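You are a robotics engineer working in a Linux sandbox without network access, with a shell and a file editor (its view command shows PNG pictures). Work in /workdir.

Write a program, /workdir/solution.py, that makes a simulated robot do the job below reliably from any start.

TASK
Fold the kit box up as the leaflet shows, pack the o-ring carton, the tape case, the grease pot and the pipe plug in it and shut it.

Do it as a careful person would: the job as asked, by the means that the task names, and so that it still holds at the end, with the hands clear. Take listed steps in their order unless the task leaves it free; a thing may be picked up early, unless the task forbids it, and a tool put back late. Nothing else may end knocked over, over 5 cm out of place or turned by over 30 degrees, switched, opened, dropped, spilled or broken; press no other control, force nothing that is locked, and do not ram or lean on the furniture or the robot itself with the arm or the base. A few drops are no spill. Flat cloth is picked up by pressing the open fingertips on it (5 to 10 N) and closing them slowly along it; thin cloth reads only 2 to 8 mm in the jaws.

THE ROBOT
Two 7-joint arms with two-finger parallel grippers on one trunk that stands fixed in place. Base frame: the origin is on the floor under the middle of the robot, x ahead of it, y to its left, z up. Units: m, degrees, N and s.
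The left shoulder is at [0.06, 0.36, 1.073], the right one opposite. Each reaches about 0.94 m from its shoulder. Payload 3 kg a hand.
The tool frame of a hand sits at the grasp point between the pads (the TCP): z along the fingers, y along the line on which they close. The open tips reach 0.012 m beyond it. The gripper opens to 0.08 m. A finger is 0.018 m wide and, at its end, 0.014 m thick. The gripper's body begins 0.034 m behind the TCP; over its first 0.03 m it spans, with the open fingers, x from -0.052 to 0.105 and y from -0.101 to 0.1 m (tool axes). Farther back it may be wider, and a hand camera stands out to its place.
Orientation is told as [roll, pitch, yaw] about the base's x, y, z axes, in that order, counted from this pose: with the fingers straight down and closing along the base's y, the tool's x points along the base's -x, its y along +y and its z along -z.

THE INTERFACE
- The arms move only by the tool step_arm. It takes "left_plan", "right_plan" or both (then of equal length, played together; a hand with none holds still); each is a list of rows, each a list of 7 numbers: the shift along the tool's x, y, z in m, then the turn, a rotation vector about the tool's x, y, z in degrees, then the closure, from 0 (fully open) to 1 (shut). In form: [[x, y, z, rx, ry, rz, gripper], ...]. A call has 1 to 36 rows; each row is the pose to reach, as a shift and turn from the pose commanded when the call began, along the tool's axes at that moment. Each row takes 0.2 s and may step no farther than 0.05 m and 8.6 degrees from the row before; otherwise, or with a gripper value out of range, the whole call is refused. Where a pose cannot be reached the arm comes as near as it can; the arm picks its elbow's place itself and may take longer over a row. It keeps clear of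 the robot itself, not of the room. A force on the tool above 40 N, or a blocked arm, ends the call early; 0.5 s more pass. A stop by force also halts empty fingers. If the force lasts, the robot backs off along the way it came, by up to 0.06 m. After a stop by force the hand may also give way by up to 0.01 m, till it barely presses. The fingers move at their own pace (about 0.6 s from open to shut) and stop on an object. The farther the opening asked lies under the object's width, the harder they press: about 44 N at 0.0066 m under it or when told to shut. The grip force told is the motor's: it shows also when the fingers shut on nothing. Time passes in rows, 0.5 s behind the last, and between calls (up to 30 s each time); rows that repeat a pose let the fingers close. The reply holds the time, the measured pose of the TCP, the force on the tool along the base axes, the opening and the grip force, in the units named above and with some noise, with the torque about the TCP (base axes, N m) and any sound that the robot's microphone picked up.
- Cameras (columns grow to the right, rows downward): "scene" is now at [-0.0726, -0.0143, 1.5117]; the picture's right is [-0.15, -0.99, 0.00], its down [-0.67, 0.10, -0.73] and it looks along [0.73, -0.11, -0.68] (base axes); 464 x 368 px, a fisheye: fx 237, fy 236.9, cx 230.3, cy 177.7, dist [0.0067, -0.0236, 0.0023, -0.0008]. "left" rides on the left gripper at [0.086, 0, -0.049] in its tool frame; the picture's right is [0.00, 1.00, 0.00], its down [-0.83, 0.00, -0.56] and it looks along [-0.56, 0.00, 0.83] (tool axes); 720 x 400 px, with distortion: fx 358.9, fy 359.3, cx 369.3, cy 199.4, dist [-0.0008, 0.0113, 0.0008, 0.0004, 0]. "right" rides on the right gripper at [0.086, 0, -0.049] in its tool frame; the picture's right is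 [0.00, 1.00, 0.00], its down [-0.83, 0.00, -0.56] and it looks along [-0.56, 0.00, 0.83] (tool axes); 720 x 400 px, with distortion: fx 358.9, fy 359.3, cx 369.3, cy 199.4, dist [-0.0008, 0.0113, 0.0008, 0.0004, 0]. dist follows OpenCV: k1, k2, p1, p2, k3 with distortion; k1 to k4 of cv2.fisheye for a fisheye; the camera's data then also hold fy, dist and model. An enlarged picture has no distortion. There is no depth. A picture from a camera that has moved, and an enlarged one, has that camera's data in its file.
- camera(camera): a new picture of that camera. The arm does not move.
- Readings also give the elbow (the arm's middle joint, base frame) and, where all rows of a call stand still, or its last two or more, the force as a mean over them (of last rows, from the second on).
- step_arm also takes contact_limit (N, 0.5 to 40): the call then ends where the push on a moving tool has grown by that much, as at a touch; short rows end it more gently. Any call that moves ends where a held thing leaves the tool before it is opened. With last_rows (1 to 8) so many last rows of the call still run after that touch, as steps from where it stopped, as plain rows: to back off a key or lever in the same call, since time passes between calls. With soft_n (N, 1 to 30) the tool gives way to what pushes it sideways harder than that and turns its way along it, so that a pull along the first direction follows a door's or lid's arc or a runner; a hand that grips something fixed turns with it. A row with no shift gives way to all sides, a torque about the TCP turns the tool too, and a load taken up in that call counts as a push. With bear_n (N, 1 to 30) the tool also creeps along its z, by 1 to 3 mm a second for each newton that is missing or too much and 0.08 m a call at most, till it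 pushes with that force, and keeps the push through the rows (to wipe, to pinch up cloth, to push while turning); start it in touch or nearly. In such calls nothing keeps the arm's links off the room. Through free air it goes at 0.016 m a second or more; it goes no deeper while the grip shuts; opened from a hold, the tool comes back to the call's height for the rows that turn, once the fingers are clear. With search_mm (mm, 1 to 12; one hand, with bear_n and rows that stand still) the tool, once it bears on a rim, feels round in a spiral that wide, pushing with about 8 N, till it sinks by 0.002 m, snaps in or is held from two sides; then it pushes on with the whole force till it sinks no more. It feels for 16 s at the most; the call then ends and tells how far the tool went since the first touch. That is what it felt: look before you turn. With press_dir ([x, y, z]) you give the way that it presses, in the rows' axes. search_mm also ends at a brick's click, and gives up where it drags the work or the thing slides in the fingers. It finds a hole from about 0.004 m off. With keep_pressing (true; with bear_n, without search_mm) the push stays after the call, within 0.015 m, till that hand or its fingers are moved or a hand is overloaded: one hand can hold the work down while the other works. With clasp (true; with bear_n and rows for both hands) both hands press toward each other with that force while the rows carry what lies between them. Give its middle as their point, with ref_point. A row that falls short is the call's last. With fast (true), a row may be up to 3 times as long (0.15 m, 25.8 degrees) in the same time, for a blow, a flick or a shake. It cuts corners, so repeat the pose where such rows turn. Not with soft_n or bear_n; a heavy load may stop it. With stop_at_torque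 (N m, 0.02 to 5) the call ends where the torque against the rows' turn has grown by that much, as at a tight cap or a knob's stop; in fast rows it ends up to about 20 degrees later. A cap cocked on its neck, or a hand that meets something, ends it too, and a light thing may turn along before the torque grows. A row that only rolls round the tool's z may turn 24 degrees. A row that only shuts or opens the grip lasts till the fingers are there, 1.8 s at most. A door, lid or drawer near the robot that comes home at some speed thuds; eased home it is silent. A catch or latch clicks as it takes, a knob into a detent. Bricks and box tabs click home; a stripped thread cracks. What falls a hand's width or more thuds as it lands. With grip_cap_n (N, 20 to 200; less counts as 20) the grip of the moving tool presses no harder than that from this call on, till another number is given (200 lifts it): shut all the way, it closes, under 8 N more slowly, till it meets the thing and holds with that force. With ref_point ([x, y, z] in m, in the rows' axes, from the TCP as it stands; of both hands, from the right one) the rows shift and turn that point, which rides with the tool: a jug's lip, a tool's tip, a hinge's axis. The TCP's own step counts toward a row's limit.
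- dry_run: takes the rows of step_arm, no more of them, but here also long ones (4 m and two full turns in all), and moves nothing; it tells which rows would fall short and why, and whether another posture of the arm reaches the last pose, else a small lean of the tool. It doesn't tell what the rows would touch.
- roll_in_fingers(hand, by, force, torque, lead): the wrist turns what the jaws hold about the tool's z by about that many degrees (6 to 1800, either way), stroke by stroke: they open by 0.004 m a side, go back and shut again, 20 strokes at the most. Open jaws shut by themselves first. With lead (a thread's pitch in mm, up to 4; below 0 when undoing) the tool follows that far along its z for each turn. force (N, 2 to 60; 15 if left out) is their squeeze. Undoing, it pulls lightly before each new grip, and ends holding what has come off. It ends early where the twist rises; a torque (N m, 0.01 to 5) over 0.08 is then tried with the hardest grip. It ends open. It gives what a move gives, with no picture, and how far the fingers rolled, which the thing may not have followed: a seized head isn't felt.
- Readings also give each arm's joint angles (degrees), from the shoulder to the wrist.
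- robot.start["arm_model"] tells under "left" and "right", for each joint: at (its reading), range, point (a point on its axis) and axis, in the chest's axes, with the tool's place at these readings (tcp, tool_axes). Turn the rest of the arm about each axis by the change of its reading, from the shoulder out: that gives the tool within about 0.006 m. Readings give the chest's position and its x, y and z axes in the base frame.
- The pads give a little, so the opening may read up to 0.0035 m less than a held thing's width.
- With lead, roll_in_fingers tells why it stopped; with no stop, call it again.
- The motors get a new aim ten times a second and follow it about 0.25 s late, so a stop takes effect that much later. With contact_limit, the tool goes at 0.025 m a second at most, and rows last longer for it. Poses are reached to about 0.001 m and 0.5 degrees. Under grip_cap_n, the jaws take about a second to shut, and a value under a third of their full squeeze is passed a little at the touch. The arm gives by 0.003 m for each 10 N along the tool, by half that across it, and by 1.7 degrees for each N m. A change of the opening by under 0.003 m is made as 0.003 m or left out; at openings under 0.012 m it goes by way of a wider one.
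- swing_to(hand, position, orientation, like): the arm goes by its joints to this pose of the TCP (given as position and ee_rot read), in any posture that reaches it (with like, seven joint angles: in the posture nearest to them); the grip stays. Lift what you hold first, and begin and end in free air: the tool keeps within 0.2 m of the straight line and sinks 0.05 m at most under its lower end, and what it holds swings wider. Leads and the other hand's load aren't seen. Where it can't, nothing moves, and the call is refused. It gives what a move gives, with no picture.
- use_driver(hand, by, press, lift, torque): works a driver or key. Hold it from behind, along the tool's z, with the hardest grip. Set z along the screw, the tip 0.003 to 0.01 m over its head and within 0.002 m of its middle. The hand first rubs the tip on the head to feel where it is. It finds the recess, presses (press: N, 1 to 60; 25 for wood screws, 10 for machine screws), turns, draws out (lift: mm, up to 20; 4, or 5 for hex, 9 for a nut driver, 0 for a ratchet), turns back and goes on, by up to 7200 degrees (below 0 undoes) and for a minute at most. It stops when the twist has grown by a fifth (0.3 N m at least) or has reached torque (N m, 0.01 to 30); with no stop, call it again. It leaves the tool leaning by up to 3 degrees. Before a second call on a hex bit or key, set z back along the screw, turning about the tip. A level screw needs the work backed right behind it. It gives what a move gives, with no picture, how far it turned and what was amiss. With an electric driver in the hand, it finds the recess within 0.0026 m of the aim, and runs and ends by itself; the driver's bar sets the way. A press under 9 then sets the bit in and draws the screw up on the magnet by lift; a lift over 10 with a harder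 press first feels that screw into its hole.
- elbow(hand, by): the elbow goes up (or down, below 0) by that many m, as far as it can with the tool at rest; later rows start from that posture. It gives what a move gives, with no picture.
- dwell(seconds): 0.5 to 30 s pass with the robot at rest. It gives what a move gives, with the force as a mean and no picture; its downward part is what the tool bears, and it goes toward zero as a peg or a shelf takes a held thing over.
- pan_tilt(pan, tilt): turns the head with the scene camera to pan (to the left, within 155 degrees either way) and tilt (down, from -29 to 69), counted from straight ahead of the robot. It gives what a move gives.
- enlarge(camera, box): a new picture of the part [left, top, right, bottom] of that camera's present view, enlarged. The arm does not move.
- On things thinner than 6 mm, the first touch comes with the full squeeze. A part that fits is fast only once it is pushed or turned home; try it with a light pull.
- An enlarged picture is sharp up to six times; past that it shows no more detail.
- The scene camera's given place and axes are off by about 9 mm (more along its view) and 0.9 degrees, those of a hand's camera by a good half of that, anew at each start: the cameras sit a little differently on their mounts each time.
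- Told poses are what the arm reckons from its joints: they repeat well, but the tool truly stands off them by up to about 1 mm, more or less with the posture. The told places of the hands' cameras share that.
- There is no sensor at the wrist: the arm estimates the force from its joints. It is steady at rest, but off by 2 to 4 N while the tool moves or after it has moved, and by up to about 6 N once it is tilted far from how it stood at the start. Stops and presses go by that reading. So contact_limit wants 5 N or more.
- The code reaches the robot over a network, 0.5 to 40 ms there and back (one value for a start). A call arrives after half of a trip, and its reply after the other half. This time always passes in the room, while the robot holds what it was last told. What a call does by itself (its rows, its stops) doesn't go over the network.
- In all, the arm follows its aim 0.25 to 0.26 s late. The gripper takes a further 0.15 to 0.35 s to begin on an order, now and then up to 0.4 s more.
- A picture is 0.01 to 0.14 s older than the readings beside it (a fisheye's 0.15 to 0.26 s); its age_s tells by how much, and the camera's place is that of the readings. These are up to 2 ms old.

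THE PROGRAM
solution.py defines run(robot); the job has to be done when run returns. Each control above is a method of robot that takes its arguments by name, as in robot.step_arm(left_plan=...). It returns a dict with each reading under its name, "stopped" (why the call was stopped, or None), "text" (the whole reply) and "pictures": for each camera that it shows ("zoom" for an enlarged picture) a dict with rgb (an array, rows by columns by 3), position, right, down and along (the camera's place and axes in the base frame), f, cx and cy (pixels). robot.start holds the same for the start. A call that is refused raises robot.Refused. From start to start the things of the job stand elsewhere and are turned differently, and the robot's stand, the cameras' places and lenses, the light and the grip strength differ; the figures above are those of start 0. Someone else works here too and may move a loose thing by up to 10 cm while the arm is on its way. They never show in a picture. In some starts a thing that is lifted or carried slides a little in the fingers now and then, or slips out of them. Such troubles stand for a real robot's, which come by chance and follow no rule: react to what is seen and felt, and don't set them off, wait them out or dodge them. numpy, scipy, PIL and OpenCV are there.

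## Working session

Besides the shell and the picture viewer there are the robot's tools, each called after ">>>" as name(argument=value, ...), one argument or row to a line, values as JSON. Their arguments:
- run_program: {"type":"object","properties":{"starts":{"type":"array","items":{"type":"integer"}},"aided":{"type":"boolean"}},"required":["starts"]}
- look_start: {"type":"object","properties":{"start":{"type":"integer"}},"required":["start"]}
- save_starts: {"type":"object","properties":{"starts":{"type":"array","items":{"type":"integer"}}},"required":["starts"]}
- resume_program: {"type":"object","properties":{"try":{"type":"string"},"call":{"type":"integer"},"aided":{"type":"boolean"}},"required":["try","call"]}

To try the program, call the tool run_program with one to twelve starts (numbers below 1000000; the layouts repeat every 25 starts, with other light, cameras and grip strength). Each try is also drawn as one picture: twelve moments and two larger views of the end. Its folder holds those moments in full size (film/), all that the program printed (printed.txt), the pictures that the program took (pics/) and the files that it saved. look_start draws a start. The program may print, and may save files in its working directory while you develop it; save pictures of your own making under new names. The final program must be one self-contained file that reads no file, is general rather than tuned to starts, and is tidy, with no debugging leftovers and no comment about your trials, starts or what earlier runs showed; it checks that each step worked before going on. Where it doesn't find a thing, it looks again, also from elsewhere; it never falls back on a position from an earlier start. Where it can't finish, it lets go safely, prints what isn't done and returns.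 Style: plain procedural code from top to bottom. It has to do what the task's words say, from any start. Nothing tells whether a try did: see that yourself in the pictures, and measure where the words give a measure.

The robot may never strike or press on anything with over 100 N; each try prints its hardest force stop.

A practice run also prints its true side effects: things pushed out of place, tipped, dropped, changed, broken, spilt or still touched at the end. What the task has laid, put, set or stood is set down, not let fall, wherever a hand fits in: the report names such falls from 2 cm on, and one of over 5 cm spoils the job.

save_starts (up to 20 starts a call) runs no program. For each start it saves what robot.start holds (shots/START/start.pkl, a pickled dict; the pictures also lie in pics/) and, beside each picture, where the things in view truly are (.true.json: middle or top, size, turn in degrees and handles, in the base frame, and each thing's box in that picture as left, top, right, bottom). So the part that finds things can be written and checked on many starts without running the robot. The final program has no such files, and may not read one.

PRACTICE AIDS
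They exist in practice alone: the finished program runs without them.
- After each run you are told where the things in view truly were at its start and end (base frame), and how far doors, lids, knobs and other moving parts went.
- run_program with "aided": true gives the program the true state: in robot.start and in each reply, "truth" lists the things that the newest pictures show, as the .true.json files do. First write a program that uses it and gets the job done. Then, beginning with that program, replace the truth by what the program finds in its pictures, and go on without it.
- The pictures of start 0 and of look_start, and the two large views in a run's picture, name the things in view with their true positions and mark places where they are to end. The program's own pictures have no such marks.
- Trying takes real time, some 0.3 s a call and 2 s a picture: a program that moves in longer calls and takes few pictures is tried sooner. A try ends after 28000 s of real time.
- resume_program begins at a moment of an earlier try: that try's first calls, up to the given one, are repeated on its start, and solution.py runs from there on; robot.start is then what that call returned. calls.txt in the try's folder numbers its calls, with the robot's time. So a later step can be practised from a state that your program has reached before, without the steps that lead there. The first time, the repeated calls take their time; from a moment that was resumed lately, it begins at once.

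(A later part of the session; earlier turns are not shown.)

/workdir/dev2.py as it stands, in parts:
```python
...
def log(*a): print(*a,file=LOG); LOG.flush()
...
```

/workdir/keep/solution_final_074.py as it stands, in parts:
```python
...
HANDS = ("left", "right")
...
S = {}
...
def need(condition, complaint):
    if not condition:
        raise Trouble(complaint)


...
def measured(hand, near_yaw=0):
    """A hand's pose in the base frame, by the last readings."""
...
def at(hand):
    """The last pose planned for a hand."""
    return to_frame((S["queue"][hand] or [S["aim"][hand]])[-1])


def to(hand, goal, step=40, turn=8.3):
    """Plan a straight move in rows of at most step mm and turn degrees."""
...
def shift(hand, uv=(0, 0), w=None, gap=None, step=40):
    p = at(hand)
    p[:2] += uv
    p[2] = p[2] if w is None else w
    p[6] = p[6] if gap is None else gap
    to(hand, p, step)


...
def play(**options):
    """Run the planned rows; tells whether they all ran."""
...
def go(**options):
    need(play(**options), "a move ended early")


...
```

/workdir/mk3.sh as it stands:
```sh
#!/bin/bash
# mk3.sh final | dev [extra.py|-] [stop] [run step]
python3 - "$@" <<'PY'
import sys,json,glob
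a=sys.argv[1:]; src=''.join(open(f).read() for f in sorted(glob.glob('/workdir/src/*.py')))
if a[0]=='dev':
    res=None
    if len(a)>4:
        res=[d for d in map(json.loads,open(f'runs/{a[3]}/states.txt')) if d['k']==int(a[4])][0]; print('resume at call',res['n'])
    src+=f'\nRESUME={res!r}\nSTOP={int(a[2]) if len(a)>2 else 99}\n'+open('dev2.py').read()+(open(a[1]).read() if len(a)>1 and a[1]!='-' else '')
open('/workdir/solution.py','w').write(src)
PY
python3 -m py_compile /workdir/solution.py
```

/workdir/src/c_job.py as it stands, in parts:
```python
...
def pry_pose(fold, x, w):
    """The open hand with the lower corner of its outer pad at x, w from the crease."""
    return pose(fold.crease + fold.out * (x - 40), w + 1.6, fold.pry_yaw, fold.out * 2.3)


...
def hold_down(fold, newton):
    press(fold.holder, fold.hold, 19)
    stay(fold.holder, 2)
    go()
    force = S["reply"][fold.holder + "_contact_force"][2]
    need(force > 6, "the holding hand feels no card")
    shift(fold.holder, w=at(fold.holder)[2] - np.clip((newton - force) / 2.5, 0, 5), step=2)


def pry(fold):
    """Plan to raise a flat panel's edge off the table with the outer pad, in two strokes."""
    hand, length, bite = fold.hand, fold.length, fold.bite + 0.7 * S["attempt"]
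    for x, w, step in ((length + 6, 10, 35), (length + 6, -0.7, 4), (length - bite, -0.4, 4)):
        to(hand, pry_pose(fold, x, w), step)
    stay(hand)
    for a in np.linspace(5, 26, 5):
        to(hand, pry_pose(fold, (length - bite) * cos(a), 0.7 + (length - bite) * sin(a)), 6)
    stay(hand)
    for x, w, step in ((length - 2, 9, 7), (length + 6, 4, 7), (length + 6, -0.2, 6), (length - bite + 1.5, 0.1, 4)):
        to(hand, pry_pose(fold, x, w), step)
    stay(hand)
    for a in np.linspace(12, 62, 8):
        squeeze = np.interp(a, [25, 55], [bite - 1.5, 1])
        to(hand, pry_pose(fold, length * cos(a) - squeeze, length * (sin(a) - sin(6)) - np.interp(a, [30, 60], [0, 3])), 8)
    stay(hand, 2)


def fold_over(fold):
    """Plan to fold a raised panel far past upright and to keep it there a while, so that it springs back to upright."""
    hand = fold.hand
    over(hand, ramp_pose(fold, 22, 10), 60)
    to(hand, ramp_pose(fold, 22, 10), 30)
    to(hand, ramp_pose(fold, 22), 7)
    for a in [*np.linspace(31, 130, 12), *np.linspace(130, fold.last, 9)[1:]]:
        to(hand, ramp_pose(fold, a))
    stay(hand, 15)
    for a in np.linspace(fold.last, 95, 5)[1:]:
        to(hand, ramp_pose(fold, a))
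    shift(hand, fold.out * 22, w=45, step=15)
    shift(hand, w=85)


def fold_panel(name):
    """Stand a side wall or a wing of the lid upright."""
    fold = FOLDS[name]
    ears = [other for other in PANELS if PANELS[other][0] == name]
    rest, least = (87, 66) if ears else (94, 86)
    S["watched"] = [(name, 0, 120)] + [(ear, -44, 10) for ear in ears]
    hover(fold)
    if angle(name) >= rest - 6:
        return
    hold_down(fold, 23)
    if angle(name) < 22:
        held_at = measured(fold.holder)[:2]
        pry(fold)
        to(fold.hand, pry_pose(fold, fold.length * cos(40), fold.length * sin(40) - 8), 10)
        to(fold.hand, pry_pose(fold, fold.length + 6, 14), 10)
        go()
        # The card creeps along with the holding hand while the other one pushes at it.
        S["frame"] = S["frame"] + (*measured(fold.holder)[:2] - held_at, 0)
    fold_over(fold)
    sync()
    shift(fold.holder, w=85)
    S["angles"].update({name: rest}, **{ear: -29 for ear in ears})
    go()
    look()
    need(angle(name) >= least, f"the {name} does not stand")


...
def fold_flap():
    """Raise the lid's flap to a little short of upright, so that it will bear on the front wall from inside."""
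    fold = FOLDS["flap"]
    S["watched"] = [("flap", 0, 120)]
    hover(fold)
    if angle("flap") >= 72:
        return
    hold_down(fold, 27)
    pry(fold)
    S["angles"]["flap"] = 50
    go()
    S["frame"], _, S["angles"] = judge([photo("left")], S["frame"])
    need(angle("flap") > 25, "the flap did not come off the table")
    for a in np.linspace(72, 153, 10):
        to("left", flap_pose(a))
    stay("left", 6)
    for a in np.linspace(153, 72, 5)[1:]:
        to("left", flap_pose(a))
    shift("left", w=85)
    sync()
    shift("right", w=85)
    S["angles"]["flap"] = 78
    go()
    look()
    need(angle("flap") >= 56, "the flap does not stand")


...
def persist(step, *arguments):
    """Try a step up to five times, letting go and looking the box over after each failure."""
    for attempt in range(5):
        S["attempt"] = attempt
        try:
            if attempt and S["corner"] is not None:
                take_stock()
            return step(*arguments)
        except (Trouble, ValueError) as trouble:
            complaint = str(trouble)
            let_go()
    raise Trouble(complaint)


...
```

```bash
cd /workdir && python3 - <<'PY'
import glob,cv2,numpy as np
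def sheet(items,name):
    t=[]
    for s,f in items:
        im=cv2.resize(cv2.imread(f'runs/074_start{s}/pics/{f}.png'),(480,267),interpolation=cv2.INTER_AREA)
        cv2.putText(im,f'{s} {f}',(5,20),0,0.6,(0,0,255),2); t.append(im)
    cv2.imwrite(name,np.vstack([np.hstack(t[i:i+3]) for i in range(0,len(t),3)]))
sheet([(452,'098_left'),(452,'099_right'),(452,'108_right'),(452,'111_right'),(452,'126_right'),(452,'142_right'),
       (452,'198_right'),(452,'200_right'),(452,'214_right'),(453,'165_right'),(453,'167_right'),(453,'183_right'),
       (457,'166_right'),(457,'168_right'),(457,'183_right')],'m074_retry.png')
PY
cat dev2.py; cat lg.sh
```

```text
# ======== development wrapper (not part of the solution)
import json, time, pickle, base64, traceback
np.set_printoptions(precision=1,suppress=True,linewidth=200)
LOG=open('log.txt','w'); D={'n':0,'T':{},'shown':{},'data':[],'pics':[]}
def log(*a): print(*a,file=LOG); LOG.flush()
def short(n): return ''.join(w[0] for w in n.split()).upper() if ' ' in n else n
def fmt(v): return '['+' '.join(f'{x:.0f}' if abs(x)>30 else f'{x:.1f}' for x in v)+']'
def true_frame():
    T=D['T']; 
    if 'kit box' not in T: return None
    k=T['kit box']; return np.array([k['centre'][0]*1000,k['centre'][1]*1000,k['yaw']-90])
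_call=call
def call(name,**kw):
    D['n']+=1
    try: r=_call(name,**kw)
    except Trouble as e: log('   REFUSED',D['n'],str(e)[:200]); raise
    for t in r.get('truth',[]): D['T'][t['name'].replace('kit box ','').replace('lid wing','wing').replace('lid flap','flap')]=t
    if name=='step_arm':
        s=f"#{D['n']} t={r['t']:.0f}"
        for h in HANDS:
            if h+'_plan' in kw:
                m=to_frame(measured(h,0)); F=np.append(turned(r[h+'_contact_force'][:2],-S['frame'][2]),r[h+'_contact_force'][2])
                s+=f" {h[0].upper()}{fmt(m[:3])} F[{F[0]:.0f} {F[1]:.0f} {F[2]:.0f}] g{m[6]:.1f} q{np.round(r[h+'_joint angles']).astype(int).tolist()}"
        A={n:t['now'] for n,t in D['T'].items() if 'now' in t}
        s+=' | '+' '.join(f"{short(n)}={a:.0f}" for n,a in sorted(A.items()) if abs(a-D['shown'].get(n,0))>1.5)
        D['shown'].update({n:a for n,a in A.items() if abs(a-D['shown'].get(n,0))>1.5})
        t=true_frame()
        if t is not None: s+=f" box{fmt([*turned(t[:2]-S['frame'][:2],-S['frame'][2]),t[2]-S['frame'][2]])}"
        log(s)
        for l in r['text'].split('\n'):
            if not l.startswith(('t:','left_','right_','chest','head','left joints allow','right joints allow','stop')): log('   !',l[:230])
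        if r['stopped']: log('   STOP',str(r['stopped'])[:160])
    if name=='camera':
        p=dict(r['pictures'][kw['camera']],camera=kw['camera']); p['rgb']=cv2.imencode('.png',p['rgb'])[1]
        D['data'].append(dict(n=D['n'],picture=p,truth=dict(D['T']),state=pickle.loads(dump())))
    return r
def dump(): return pickle.dumps({k:v for k,v in S.items() if k not in('robot','reply')})
_judge=judge
def judge(pictures,guess):
    D['scan']=[]; o=_judge(pictures,guess); t=true_frame()
    log(f"   look@{D['n']} moved",fmt([*turned(o[0][:2]-S['frame'][:2],-S['frame'][2]),o[0][2]-S['frame'][2]]),f'sup {o[1]:.2f}',*D['scan'],'' if t is None else 'err '+fmt(o[0]-t),'' if S['corner'] is None else f'home {apart(o[0],home()):.0f}'); return o
_scan=scan_angle
def scan_angle(pictures,frame,angles,name,low,high):
    a,s=_scan(pictures,frame,angles,name,low,high); D['scan'].append(f"{short(name)}={a}({s:.1f})"); return a,s
_corner=find_corner
def find_corner(pictures,frame):
    c,s=_corner(pictures,frame); t=true_frame(); log('   corner',fmt(c),round(s),'sup',fmt([10*support([p],frame,{}) for p in pictures]),'' if t is None else 'err '+fmt(frame-t)); return c,s
_thing=find_thing
def find_thing(picture,name,near,radius,tumbled):
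    o=_thing(picture,name,near,radius,tumbled); t=D['T'].get(name)
    log(f"   thing@{D['n']} {name} {o[0]:.2f}",'' if o[1] is None else fmt(turned(o[1]-S['frame'][:2],-S['frame'][2]))+f' {o[2]} r{o[3]}'+('' if t is None else ' err '+fmt(o[1]-np.array(t['centre'][:2])*1000)+f" z{t['centre'][2]*1000-760:.0f} tilt{t['tilt']}")); return o
_plan=plan_grip
def plan_grip(name):
    o=_plan(name); log('   grip',fmt(o[0]),o[1:],f'lean {np.hypot(*o[0][4:6]):.0f} stretch {stretch(o[0]):.0f} hind {hindrance(o[0],name):.0f}'); return o
_let_go=let_go
def let_go():
    import sys; log('TROUBLE',D['n'],sys.exc_info()[1]); _let_go()
_persist=persist
def persist(step,*a):
    k=[s[1:] for s in STEPS].index((step,*a))
    if RESUME and not D.get('resumed'):
        S.update(pickle.loads(base64.b64decode(RESUME['S']))); D['n']=RESUME['n']; D['resumed']=1
    if RESUME and k<RESUME['k'] or k>STOP: return
    with open('states.txt','a') as f: f.write(json.dumps(dict(k=k,n=D['n'],S=base64.b64encode(dump()).decode()))+'\n')
    log(f'== {k} @{D["n"]}',STEPS[k][0])
    try: return _persist(step,*a)
    finally: pickle.dump(D['data'],open('data.pkl','wb'))
_run=run
def run(robot):
    t0=time.time()
    try: _run(robot)
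    except Exception: log(traceback.format_exc()); raise
    log('real',round(time.time()-t0))
#!/bin/bash
# lg.sh run [grep-pattern]
for d in runs/$1*; do echo "== $d"; sed -E 's/ q\[[^]]*\]//g' $d/log.txt | grep -E "${2:-.}" | cut -c1-${3:-170}; done
```

View /workdir/m074_retry.png

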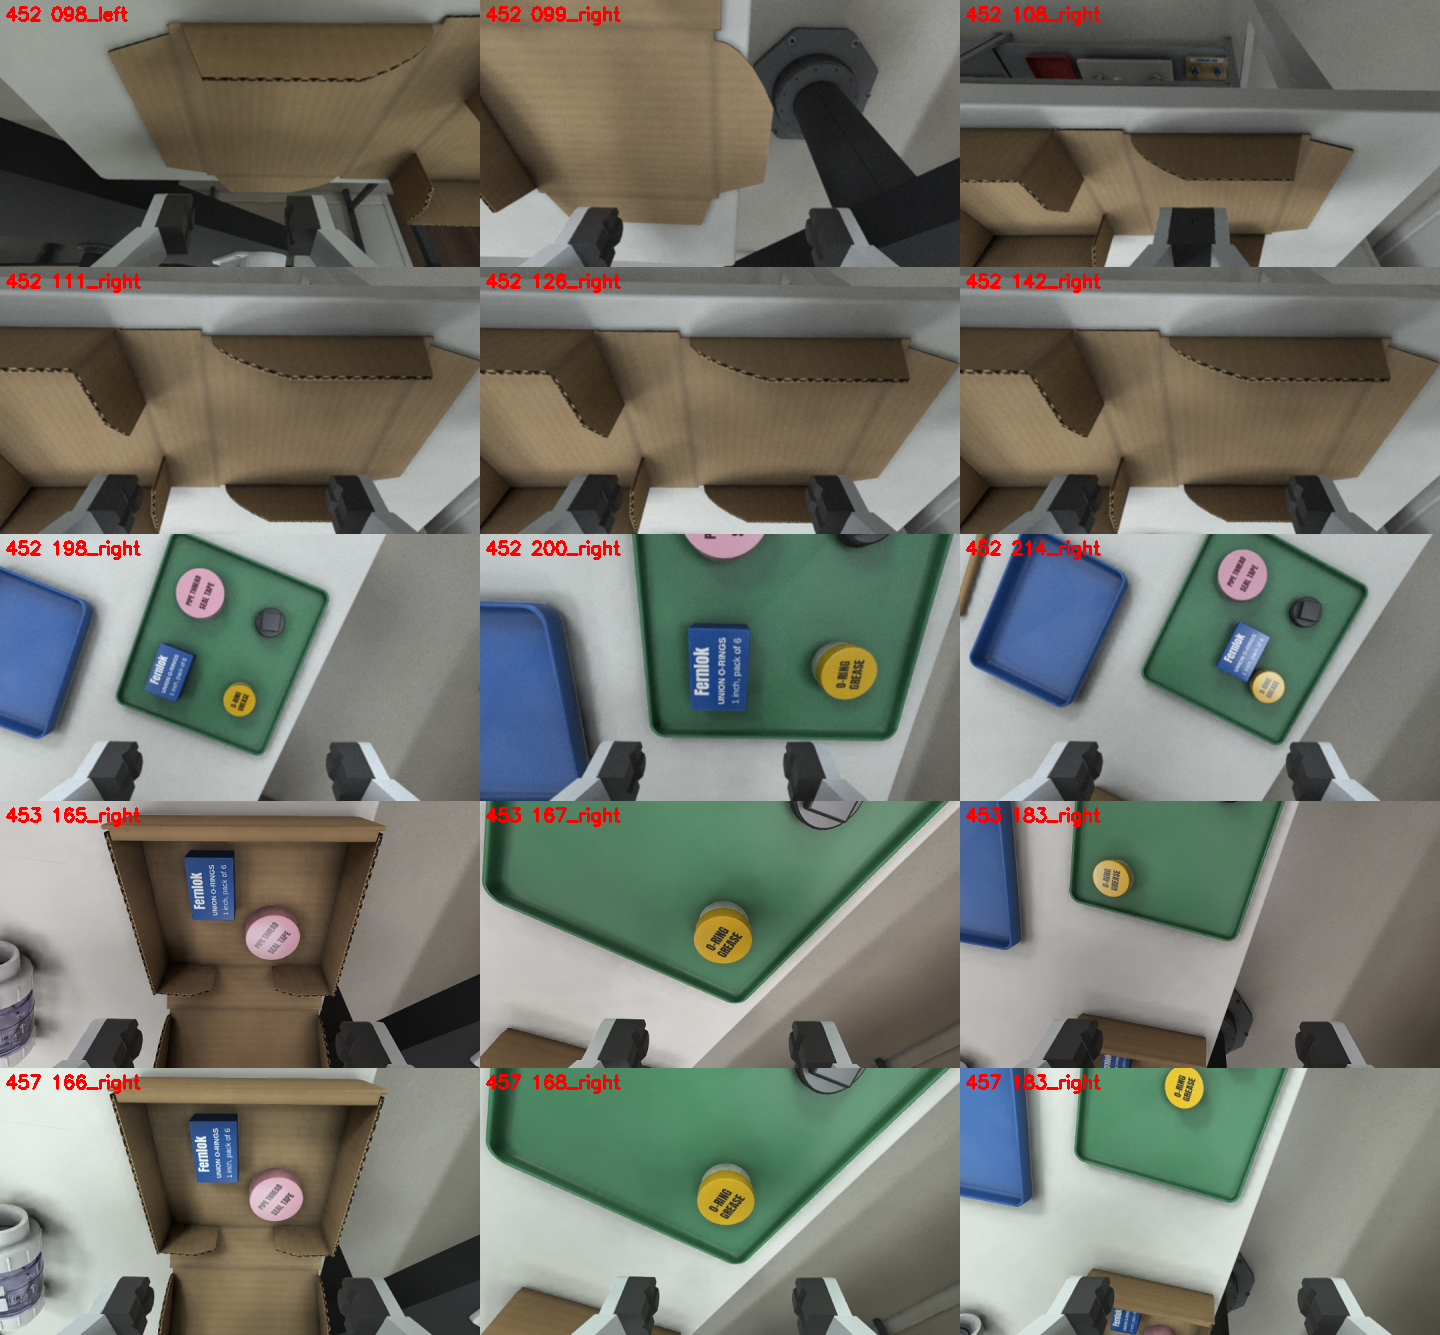

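```bash
cd /workdir
./mk3.sh dev - 9
```

```text
(no output)
```

>>> run_program(
  starts=[452,455],
  aided=true,
)

```text
start 452: the program ran to its end; ended at 241 s after 94 calls; force stops 0; side effects: none; picture: runs/075_start452/film.png
truly, at the start (base frame, m): kit box middle [0.641, 0.007, 0.761], turned 54.0 degrees; o-ring carton middle [0.866, -0.232, 0.775], turned -43.0 degrees; kit box inside top [0.639, 0.008, 0.763], turned 54.0 degrees; tape case middle [0.934, -0.296, 0.774], turned -43.0 degrees; grease pot middle [0.81, -0.294, 0.775], turned -43.0 degrees; pipe plug middle [0.878, -0.357, 0.775], turned -28.0 degrees; clear check valve middle [0.724, 0.229, 0.791], turned 21.0 degrees; outlet union nut middle [0.746, 0.172, 0.791], turned 21.0 degrees; kit box right back ear middle [0.624, 0.155, 0.761], turned to -0.0 degrees (shut 90.0, open 0.0); outlet tailpiece middle [0.753, 0.154, 0.791], turned -159.0 degrees; inlet union nut middle [0.702, 0.286, 0.791], turned -159.0 degrees; kit box right lid wing middle [0.538, 0.205, 0.761], turned to 0.0 degrees (shut 90.0, open 0.0); inlet tailpiece middle [0.695, 0.303, 0.791], turned 21.0 degrees; kit box right side middle [0.706, 0.096, 0.761], turned to -0.0 degrees (shut 90.0, open 0.0); kit box back wall middle [0.559, 0.066, 0.761], turned to 0.0 degrees (shut 90.0, open 0.0); kit box lid middle [0.482, 0.122, 0.761], turned to -0.0 degrees (shut 90.0, open 0.0)
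truly, at the end (base frame, m): kit box middle [0.621, -0.061, 0.762], turned 45.0 degrees; kit box inside top [0.619, -0.06, 0.763], turned 45.0 degrees; kit box lid flap middle [0.429, 0.131, 0.781], turned to 79.6 degrees (shut 90.0, open 0.0); kit box right lid wing middle [0.537, 0.137, 0.78], turned to 96.1 degrees (shut 90.0, open 0.0); kit box left lid wing middle [0.423, 0.024, 0.78], turned to 96.1 degrees (shut 90.0, open 0.0); kit box left back ear middle [0.525, -0.05, 0.786], turned to 85.5 degrees (shut 90.0, open 0.0); kit box lid middle [0.482, 0.078, 0.761], turned to -0.0 degrees (shut 90.0, open 0.0); kit box back wall middle [0.549, 0.01, 0.762], turned to -0.0 degrees (shut 90.0, open 0.0); kit box right back ear middle [0.609, 0.035, 0.786], turned to 83.9 degrees (shut 90.0, open 0.0); kit box left side middle [0.559, -0.122, 0.786], turned to 89.5 degrees (shut 90.0, open 0.0); kit box right side middle [0.682, 0.0, 0.786], turned to 89.5 degrees (shut 90.0, open 0.0); kit box inner wall middle [0.67, -0.11, 0.786], turned to 89.8 degrees (shut 90.0, open 0.0)
truly, parts that move: kit box right back ear turns from 90 (shut) to 0 (open) degrees: -0 at the start, -28.9 to 84.3 on the way, 83.9 at the end; kit box right lid wing turns from 90 (shut) to 0 (open) degrees: 0 at the start, 0 to 164.8 on the way, 96.1 at the end; kit box right side turns from 90 (shut) to 0 (open) degrees: -0 at the start, -0 to 144.1 on the way, 89.5 at the end; kit box back wall turns from 90 (shut) to 0 (open) degrees: 0 at the start, -0.4 to 6.6 on the way, -0 at the end; kit box lid turns from 90 (shut) to 0 (open) degrees: -0 at the start, -0.1 to 0.3 on the way, -0 at the end; kit box front wall turns from 90 (shut) to 0 (open) degrees: 0 at the start, 0 to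 90.4 on the way, 89.4 at the end; kit box wall top turns from 90 (shut) to 0 (open) degrees: 0 at the start, 0 to 97.7 on the way, 89.3 at the end; kit box inner wall turns from 90 (shut) to 0 (open) degrees: 0 at the start, 0 to 108.6 on the way, 89.8 at the end
The box is folded, packed and shut.

start 455: the program ran to its end; ended at 243 s after 94 calls; force stops 0; side effects: none; picture: runs/075_start455/film.png
truly, at the start (base frame, m): kit box middle [0.543, -0.096, 0.761], turned 56.0 degrees; o-ring carton middle [0.826, -0.318, 0.775], turned -45.0 degrees; kit box inside top [0.541, -0.095, 0.763], turned 56.0 degrees; tape case middle [0.891, -0.385, 0.774], turned -45.0 degrees; grease pot middle [0.767, -0.378, 0.775], turned -45.0 degrees; pipe plug middle [0.833, -0.444, 0.775], turned -30.0 degrees; outlet union nut middle [0.711, 0.066, 0.791], turned 21.0 degrees; outlet tailpiece middle [0.717, 0.048, 0.791], turned -159.0 degrees; clear check valve middle [0.689, 0.123, 0.791], turned 21.0 degrees; kit box left side middle [0.48, -0.188, 0.761], turned to -0.0 degrees (shut 90.0, open 0.0); inlet union nut middle [0.667, 0.18, 0.791], turned -159.0 degrees; kit box left front ear middle [0.565, -0.245, 0.761], turned to 0.0 degrees (shut 90.0, open 0.0); kit box right side middle [0.605, -0.005, 0.761], turned to -0.0 degrees (shut 90.0, open 0.0); inlet tailpiece middle [0.66, 0.197, 0.791], turned 21.0 degrees; kit box left back ear middle [0.398, -0.131, 0.761], turned to -0.0 degrees (shut 90.0, open 0.0); kit box right front ear middle [0.69, -0.063, 0.761], turned to 0.0 degrees (shut 90.0, open 0.0)
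truly, at the end (base frame, m): kit box middle [0.585, -0.17, 0.762], turned 45.0 degrees; kit box inside top [0.584, -0.169, 0.763], turned 45.0 degrees; kit box lid flap middle [0.394, 0.022, 0.781], turned to 79.3 degrees (shut 90.0, open 0.0); kit box left lid wing middle [0.388, -0.085, 0.78], turned to 95.7 degrees (shut 90.0, open 0.0); kit box right lid wing middle [0.501, 0.028, 0.78], turned to 96.3 degrees (shut 90.0, open 0.0); kit box left back ear middle [0.49, -0.159, 0.786], turned to 85.6 degrees (shut 90.0, open 0.0); kit box lid middle [0.447, -0.031, 0.761], turned to -0.0 degrees (shut 90.0, open 0.0); kit box back wall middle [0.514, -0.099, 0.762], turned to -0.0 degrees (shut 90.0, open 0.0); kit box right back ear middle [0.574, -0.074, 0.786], turned to 84.6 degrees (shut 90.0, open 0.0); kit box left side middle [0.524, -0.231, 0.786], turned to 89.4 degrees (shut 90.0, open 0.0); kit box right side middle [0.647, -0.109, 0.786], turned to 89.4 degrees (shut 90.0, open 0.0); kit box inner wall middle [0.634, -0.22, 0.786], turned to 89.5 degrees (shut 90.0, open 0.0)
truly, parts that move: kit box left side turns from 90 (shut) to 0 (open) degrees: -0 at the start, -0 to 149 on the way, 89.4 at the end; kit box left front ear turns from 90 (shut) to 0 (open) degrees: 0 at the start, -32.5 to 91 on the way, 89.6 at the end; kit box right side turns from 90 (shut) to 0 (open) degrees: -0 at the start, -0 to 144.9 on the way, 89.4 at the end; kit box left back ear turns from 90 (shut) to 0 (open) degrees: -0 at the start, -32.4 to 86.2 on the way, 85.6 at the end; kit box right front ear turns from 90 (shut) to 0 (open) degrees: 0 at the start, -32.1 to 89.7 on the way, 89.6 at the end; kit box lid turns from 90 (shut) to 0 (open) degrees: -0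 at the start, -0 to 0.2 on the way, -0 at the end; kit box front wall turns from 90 (shut) to 0 (open) degrees: 0 at the start, 0 to 90.2 on the way, 89.4 at the end; kit box wall top turns from 90 (shut) to 0 (open) degrees: 0 at the start, 0 to 97.8 on the way, 89.6 at the end
The box is folded, packed and shut.
```

```bash
cd /workdir && ./lg.sh 075 . 200 | grep -A12 "== 9" ; cat > solution.py <<'E'
def run(robot):
    print(robot.start["text"])
    print(robot.start["stopped"])
E
```

```text
== 9 @84 fold up the lid's flap
#85 t=223 L[-274 40 85] F[-3 1 -0] g80.1 R[-148 -53 85] F[1 0 -0] g79.8 |  box[-0.8 0.1 0.4]
   look@87 moved [0.1 -0.7 0.0] sup 0.72 flap=0(1.3) err [0.1 -1.1 -0.4] home 10
#88 t=227 R[-148 -53 3.5] F[0 -5 15] g79.8 |  box[-0.9 0.8 0.4]
#89 t=234 L[-248 40 31] F[-11 0 3] g80.1 R[-144 -52 3.5] F[7 -6 24] g79.8 | flap=51 box[4.8 -0.7 -0.6]
#90 t=235 L[-247 40 31] F[-11 0 3] g80.1 R[-144 -52 3.5] F[7 -5 24] g79.8 |  box[4.8 -0.7 -0.6]
   look@91 moved [6.3 -1.5 -1.2] sup 0.51 flap=48(0.4) err [0.5 -1.6 -0.6] home 9
#92 t=241 L[-241 40 85] F[-2 1 -2] g80.1 R[-152 -56 85] F[0 1 -1] g79.8 | flap=80 box[-2.9 0.7 0.6]
   look@94 moved [-2.9 1.0 0.7] sup 0.66 flap=78(1.1) err [0.2 0.1 0.1] home 9
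real 548
== runs/075_start455
== 0 @0 find the blank
== 1 @3 measure its place
--
== 9 @84 fold up the lid's flap
#85 t=225 L[-273 40 84] F[0 1 0] g80.0 R[-148 -55 84] F[1 -1 -0] g80.0 |  box[-0.6 1.0 0.6]
   look@87 moved [-0.3 0.1 0.2] sup 0.72 flap=0(1.3) err [-0.4 -0.9 -0.4] home 7
#88 t=228 R[-149 -54 3.1] F[-1 -6 19] g80.0 |  box[-0.3 1.0 0.4]
#89 t=236 L[-249 40 31] F[-11 1 6] g80.0 R[-145 -54 2.9] F[6 -4 25] g79.9 | flap=48 box[4.6 -1.2 -0.6]
#90 t=237 L[-249 40 31] F[-11 1 6] g80.0 R[-145 -54 2.9] F[5 -4 25] g79.9 |  box[4.6 -1.2 -0.6]
   look@91 moved [5.5 -2.5 -1.3] sup 0.64 flap=46(0.3) err [-0.3 -1.5 -0.7] home 7
#92 t=243 L[-241 40 85] F[1 -1 -1] g80.0 R[-153 -56 85] F[-0 -0 -0] g80.0 | flap=79 box[-2.3 1.3 0.7]
   look@94 moved [-2.2 0.5 0.5] sup 0.68 flap=78(1.0) err [-0.4 -0.6 -0.3] home 5
real 559
```

>>> resume_program(
  try="074_start452",
  call=89,
  aided=true,
)

```text
start 452: the program ran to its end; ended at 229 s after 0 calls; force stops 1, the hardest at 40 N; side effects: kit box back is still touched; kit box lid is still touched; kit box flap is still touched; picture: runs/076_start452/film.png
truly, at the start (base frame, m): kit box middle [0.641, 0.007, 0.761], turned 54.0 degrees; o-ring carton middle [0.866, -0.232, 0.775], turned -43.0 degrees; kit box inside top [0.639, 0.008, 0.763], turned 54.0 degrees; tape case middle [0.934, -0.296, 0.774], turned -43.0 degrees; grease pot middle [0.81, -0.294, 0.775], turned -43.0 degrees; pipe plug middle [0.878, -0.357, 0.775], turned -28.0 degrees; clear check valve middle [0.724, 0.229, 0.791], turned 21.0 degrees; outlet union nut middle [0.746, 0.172, 0.791], turned 21.0 degrees; kit box right back ear middle [0.624, 0.155, 0.761], turned to -0.0 degrees (shut 90.0, open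 0.0); outlet tailpiece middle [0.753, 0.154, 0.791], turned -159.0 degrees; inlet union nut middle [0.702, 0.286, 0.791], turned -159.0 degrees; kit box right lid wing middle [0.538, 0.205, 0.761], turned to 0.0 degrees (shut 90.0, open 0.0); inlet tailpiece middle [0.695, 0.303, 0.791], turned 21.0 degrees; kit box right side middle [0.706, 0.096, 0.761], turned to -0.0 degrees (shut 90.0, open 0.0); kit box back wall middle [0.559, 0.066, 0.761], turned to 0.0 degrees (shut 90.0, open 0.0); kit box lid middle [0.482, 0.122, 0.761], turned to -0.0 degrees (shut 90.0, open 0.0)
truly, at the end (base frame, m): kit box middle [0.619, -0.059, 0.761], turned 46.0 degrees; o-ring carton middle [0.866, -0.232, 0.775], turned -43.0 degrees; kit box inside top [0.618, -0.058, 0.763], turned 46.0 degrees; tape case middle [0.934, -0.296, 0.774], turned -43.0 degrees; grease pot middle [0.81, -0.294, 0.775], turned -43.0 degrees; kit box lid flap middle [0.414, 0.141, 0.762], turned to 0.0 degrees (shut 90.0, open 0.0); kit box left lid wing middle [0.42, 0.022, 0.78], turned to 95.2 degrees (shut 90.0, open 0.0); kit box left back ear middle [0.523, -0.05, 0.786], turned to 84.9 degrees (shut 90.0, open 0.0); kit box lid middle [0.479, 0.078, 0.761], turned to 0.0 degrees (shut 90.0, open 0.0); kit box back wall middle [0.547, 0.011, 0.761], turned to -0.0 degrees (shut 90.0, open 0.0); kit box right lid wing middle [0.533, 0.137, 0.78], turned to 95.5 degrees (shut 90.0, open 0.0); kit box right back ear middle [0.606, 0.037, 0.786], turned to 83.8 degrees (shut 90.0, open 0.0); kit box left side middle [0.558, -0.122, 0.786], turned to 89.2 degrees (shut 90.0, open 0.0); kit box right side middle [0.68, 0.003, 0.786], turned to 89.5 degrees (shut 90.0, open 0.0); kit box left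 front ear middle [0.631, -0.152, 0.786], turned to 89.6 degrees (shut 90.0, open 0.0); kit box inner wall middle [0.669, -0.108, 0.786], turned to 89.9 degrees (shut 90.0, open 0.0)
truly, parts that move: kit box right back ear turns from 90 (shut) to 0 (open) degrees: -0 at the start, -29.3 to 84.3 on the way, 83.8 at the end; kit box right lid wing turns from 90 (shut) to 0 (open) degrees: 0 at the start, 0 to 164.6 on the way, 95.5 at the end; kit box right side turns from 90 (shut) to 0 (open) degrees: -0 at the start, -0 to 145.2 on the way, 89.5 at the end; kit box back wall turns from 90 (shut) to 0 (open) degrees: 0 at the start, -0.3 to 7.3 on the way, -0 at the end; kit box lid turns from 90 (shut) to 0 (open) degrees: -0 at the start, -0 to 0.2 on the way, 0 at the end; kit box front wall turns from 90 (shut) to 0 (open) degrees: 0 at the start, 0 to 90.4 on the way, 89.4 at the end; kit box wall top turns from 90 (shut) to 0 (open) degrees: 0 at the start, 0 to 97.6 on the way, 89.2 at the end; kit box inner wall turns from 90 (shut) to 0 (open) degrees: 0 at the start, 0 to 108.6 on the way, 89.9 at the end
t: 229.3
left_position: [0.455, 0.1546, 0.7741]
left_ee_rot: [1.9, -0.1, -134.3]
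left_contact_force: [-2.7, 2.1, 1.5]
left_moment: [-0.23, -0.24, 0.0]
left_grip_width: 0.0801
left_finger_force: 0.1
left_joint angles: [-6.8, 25.2, 26.3, 144.2, -41.7, 15.0, -76.6]
left_elbow: [0.2638, 0.347, 1.3279]
right_position: [0.4749, 0.0044, 0.7758]
right_ee_rot: [0.0, -5.0, 45.5]
right_contact_force: [0.8, 0.0, 0.4]
right_moment: [0.0, 0.06, 0.18]
right_grip_width: 0.0798
right_finger_force: 0.1
right_joint angles: [30.2, 31.1, 9.2, 128.0, -14.3, 16.7, 5.9]
right_elbow: [0.255, -0.231, 1.3011]
left joints allow a turn about the tool's z of: [150.0, -250.0]
right joints allow a turn about the tool's z of: [170.0, -250.0]
chest position: [-0.0001, -0.0001, 1.073]
chest axes: [[1.0, 0.0, 0.0001], [0.0, 1.0, 0.0], [-0.0001, 0.0, 1.0]]
head pan, tilt: [-11.8, 36.9]
stops so far: 1, the hardest at 40 N
stopped in row 10 (left hand): the force on the tool passed its limit at 40 N (the readings are from after the stop); the commanded pose is now the measured one
stopped in row 10 (left hand): the force on the tool passed its limit at 40 N (the readings are from after the stop); the commanded pose is now the measured one
```

```bash
cd /workdir && cp keep/solution_final_074.py solution.py
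python3 - <<'PY'
p='src/c_job.py'; s=open(p).read()
def rep(a,b):
    global s
    assert s.count(a)==1,(a,s.count(a)); s=s.replace(a,b)
rep('''    shift(fold.holder, w=at(fold.holder)[2] - np.clip((newton - force) / 2.5, 0, 5), step=2)
''','''    missing = newton + 3 * min(S["effort"], 0) - force
    shift(fold.holder, w=at(fold.holder)[2] - np.clip(missing / 2.5, 0, 5), step=2)
''')
rep('fold.bite + 0.7 * S["attempt"]','fold.bite + 0.7 * S["effort"]')
rep('''def fold_over(fold):''','''def go_prying():
    """Run the planned prying. Should it be needed again, it is gentler after a stop by force, else firmer."""
    ran = play()
    S["effort"] += 1 if ran else -1
    need(ran, "the card's edge takes too much force")


def fold_over(fold):''')
rep('''        to(fold.hand, pry_pose(fold, fold.length + 6, 14), 10)
        go()
''','''        to(fold.hand, pry_pose(fold, fold.length + 6, 14), 10)
        go_prying()
''')
rep('''    S["angles"]["flap"] = 50
    go()
''','''    S["angles"]["flap"] = 50
    go_prying()
''')
rep('''    """Try a step up to five times, letting go and looking the box over after each failure."""
    for attempt in range(5):
''','''    """Try a step up to seven times, letting go and looking the box over after each failure."""
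    S["effort"] = 0
    for attempt in range(7):
''')
open(p,'w').write(s)
PY
diff -r keep/src_073 src
cat > x7.py <<'E'

_p7=persist
def persist(step,*a):
    if not D.get('resumed'):
        S.update(pickle.loads(base64.b64decode(RESUME['S']))); D['n']=RESUME['n']; D['resumed']=1
        S['aim']={h:np.append(measured(h,S['aim'][h][3])[:6],S['aim'][h][6]) for h in HANDS}
    return _p7(step,*a)
_hd=hold_down
def hold_down(fold,newton):
    if S['attempt']==0: S['effort']=EFFORT
    log('   effort',S['effort']); _hd(fold,newton)
EFFORT=-1
E
./mk3.sh dev x7.py 9 075_start452 9
```

```text
diff -r keep/src_073/c_job.py src/c_job.py
169c169,170
<     shift(fold.holder, w=at(fold.holder)[2] - np.clip((newton - force) / 2.5, 0, 5), step=2)
---
>     missing = newton + 3 * min(S["effort"], 0) - force
>     shift(fold.holder, w=at(fold.holder)[2] - np.clip(missing / 2.5, 0, 5), step=2)
174c175
<     hand, length, bite = fold.hand, fold.length, fold.bite + 0.7 * S["attempt"]
---
>     hand, length, bite = fold.hand, fold.length, fold.bite + 0.7 * S["effort"]
189a191,197
> def go_prying():
>     """Run the planned prying. Should it be needed again, it is gentler after a stop by force, else firmer."""
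>     ran = play()
>     S["effort"] += 1 if ran else -1
>     need(ran, "the card's edge takes too much force")
> 
> 
220c228
<         go()
---
>         go_prying()
248c256
<     go()
---
>     go_prying()
829,830c837,839
<     """Try a step up to five times, letting go and looking the box over after each failure."""
<     for attempt in range(5):
---
>     """Try a step up to seven times, letting go and looking the box over after each failure."""
>     S["effort"] = 0
>     for attempt in range(7):
resume at call 84
```

>>> resume_program(
  try="074_start452",
  call=84,
  aided=true,
)

```text
start 452: the program ran to its end; ended at 241 s after 10 calls; force stops 0; side effects: none; picture: runs/077_start452/film.png
truly, at the start (base frame, m): kit box middle [0.641, 0.007, 0.761], turned 54.0 degrees; o-ring carton middle [0.866, -0.232, 0.775], turned -43.0 degrees; kit box inside top [0.639, 0.008, 0.763], turned 54.0 degrees; tape case middle [0.934, -0.296, 0.774], turned -43.0 degrees; grease pot middle [0.81, -0.294, 0.775], turned -43.0 degrees; pipe plug middle [0.878, -0.357, 0.775], turned -28.0 degrees; clear check valve middle [0.724, 0.229, 0.791], turned 21.0 degrees; outlet union nut middle [0.746, 0.172, 0.791], turned 21.0 degrees; kit box right back ear middle [0.624, 0.155, 0.761], turned to -0.0 degrees (shut 90.0, open 0.0); outlet tailpiece middle [0.753, 0.154, 0.791], turned -159.0 degrees; inlet union nut middle [0.702, 0.286, 0.791], turned -159.0 degrees; kit box right lid wing middle [0.538, 0.205, 0.761], turned to 0.0 degrees (shut 90.0, open 0.0); inlet tailpiece middle [0.695, 0.303, 0.791], turned 21.0 degrees; kit box right side middle [0.706, 0.096, 0.761], turned to -0.0 degrees (shut 90.0, open 0.0); kit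 box back wall middle [0.559, 0.066, 0.761], turned to 0.0 degrees (shut 90.0, open 0.0); kit box lid middle [0.482, 0.122, 0.761], turned to -0.0 degrees (shut 90.0, open 0.0)
truly, at the end (base frame, m): kit box middle [0.62, -0.061, 0.761], turned 45.0 degrees; kit box inside top [0.618, -0.059, 0.763], turned 45.0 degrees; kit box lid flap middle [0.427, 0.13, 0.781], turned to 79.6 degrees (shut 90.0, open 0.0); kit box left lid wing middle [0.421, 0.023, 0.78], turned to 95.2 degrees (shut 90.0, open 0.0); kit box right lid wing middle [0.534, 0.137, 0.78], turned to 95.5 degrees (shut 90.0, open 0.0); kit box left back ear middle [0.524, -0.05, 0.786], turned to 84.9 degrees (shut 90.0, open 0.0); kit box lid middle [0.48, 0.078, 0.761], turned to 0.0 degrees (shut 90.0, open 0.0); kit box back wall middle [0.548, 0.01, 0.761], turned to 0.0 degrees (shut 90.0, open 0.0); kit box right back ear middle [0.608, 0.035, 0.786], turned to 83.8 degrees (shut 90.0, open 0.0); kit box left side middle [0.558, -0.122, 0.786], turned to 89.2 degrees (shut 90.0, open 0.0); kit box right side middle [0.681, 0.001, 0.786], turned to 89.5 degrees (shut 90.0, open 0.0); kit box inner wall middle [0.669, -0.11, 0.786], turned to 89.9 degrees (shut 90.0, open 0.0)
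truly, parts that move: kit box right back ear turns from 90 (shut) to 0 (open) degrees: -0 at the start, -29.3 to 84.3 on the way, 83.8 at the end; kit box right lid wing turns from 90 (shut) to 0 (open) degrees: 0 at the start, 0 to 164.6 on the way, 95.5 at the end; kit box right side turns from 90 (shut) to 0 (open) degrees: -0 at the start, -0 to 145.2 on the way, 89.5 at the end; kit box back wall turns from 90 (shut) to 0 (open) degrees: 0 at the start, -0.3 to 7.3 on the way, 0 at the end; kit box lid turns from 90 (shut) to 0 (open) degrees: -0 at the start, -0 to 0.2 on the way, 0 at the end; kit box front wall turns from 90 (shut) to 0 (open) degrees: 0 at the start, 0 to 90.4 on the way, 89.4 at the end; kit box wall top turns from 90 (shut) to 0 (open) degrees: 0 at the start, 0 to 97.6 on the way, 89.2 at the end; kit box inner wall turns from 90 (shut) to 0 (open) degrees: 0 at the start, 0 to 108.6 on the way, 89.9 at the end
The box is folded, packed and shut.
```

```bash
cd /workdir && ./mk3.sh final && cp -r src keep/src_078 && cp solution.py keep/solution_final_078.py && grep -cE "open\(|pickle|truth|imwrite|RESUME|STOP" solution.py; diff keep/solution_final_074.py solution.py | grep -c '^[<>]'; tail -3 solution.py
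```

```text
0
21
            print(f"Stopped, since {trouble}. Not done: {'; '.join(later[0] for later in STEPS[k:])}.")
            return
    print("The box is folded, packed and shut.")
```

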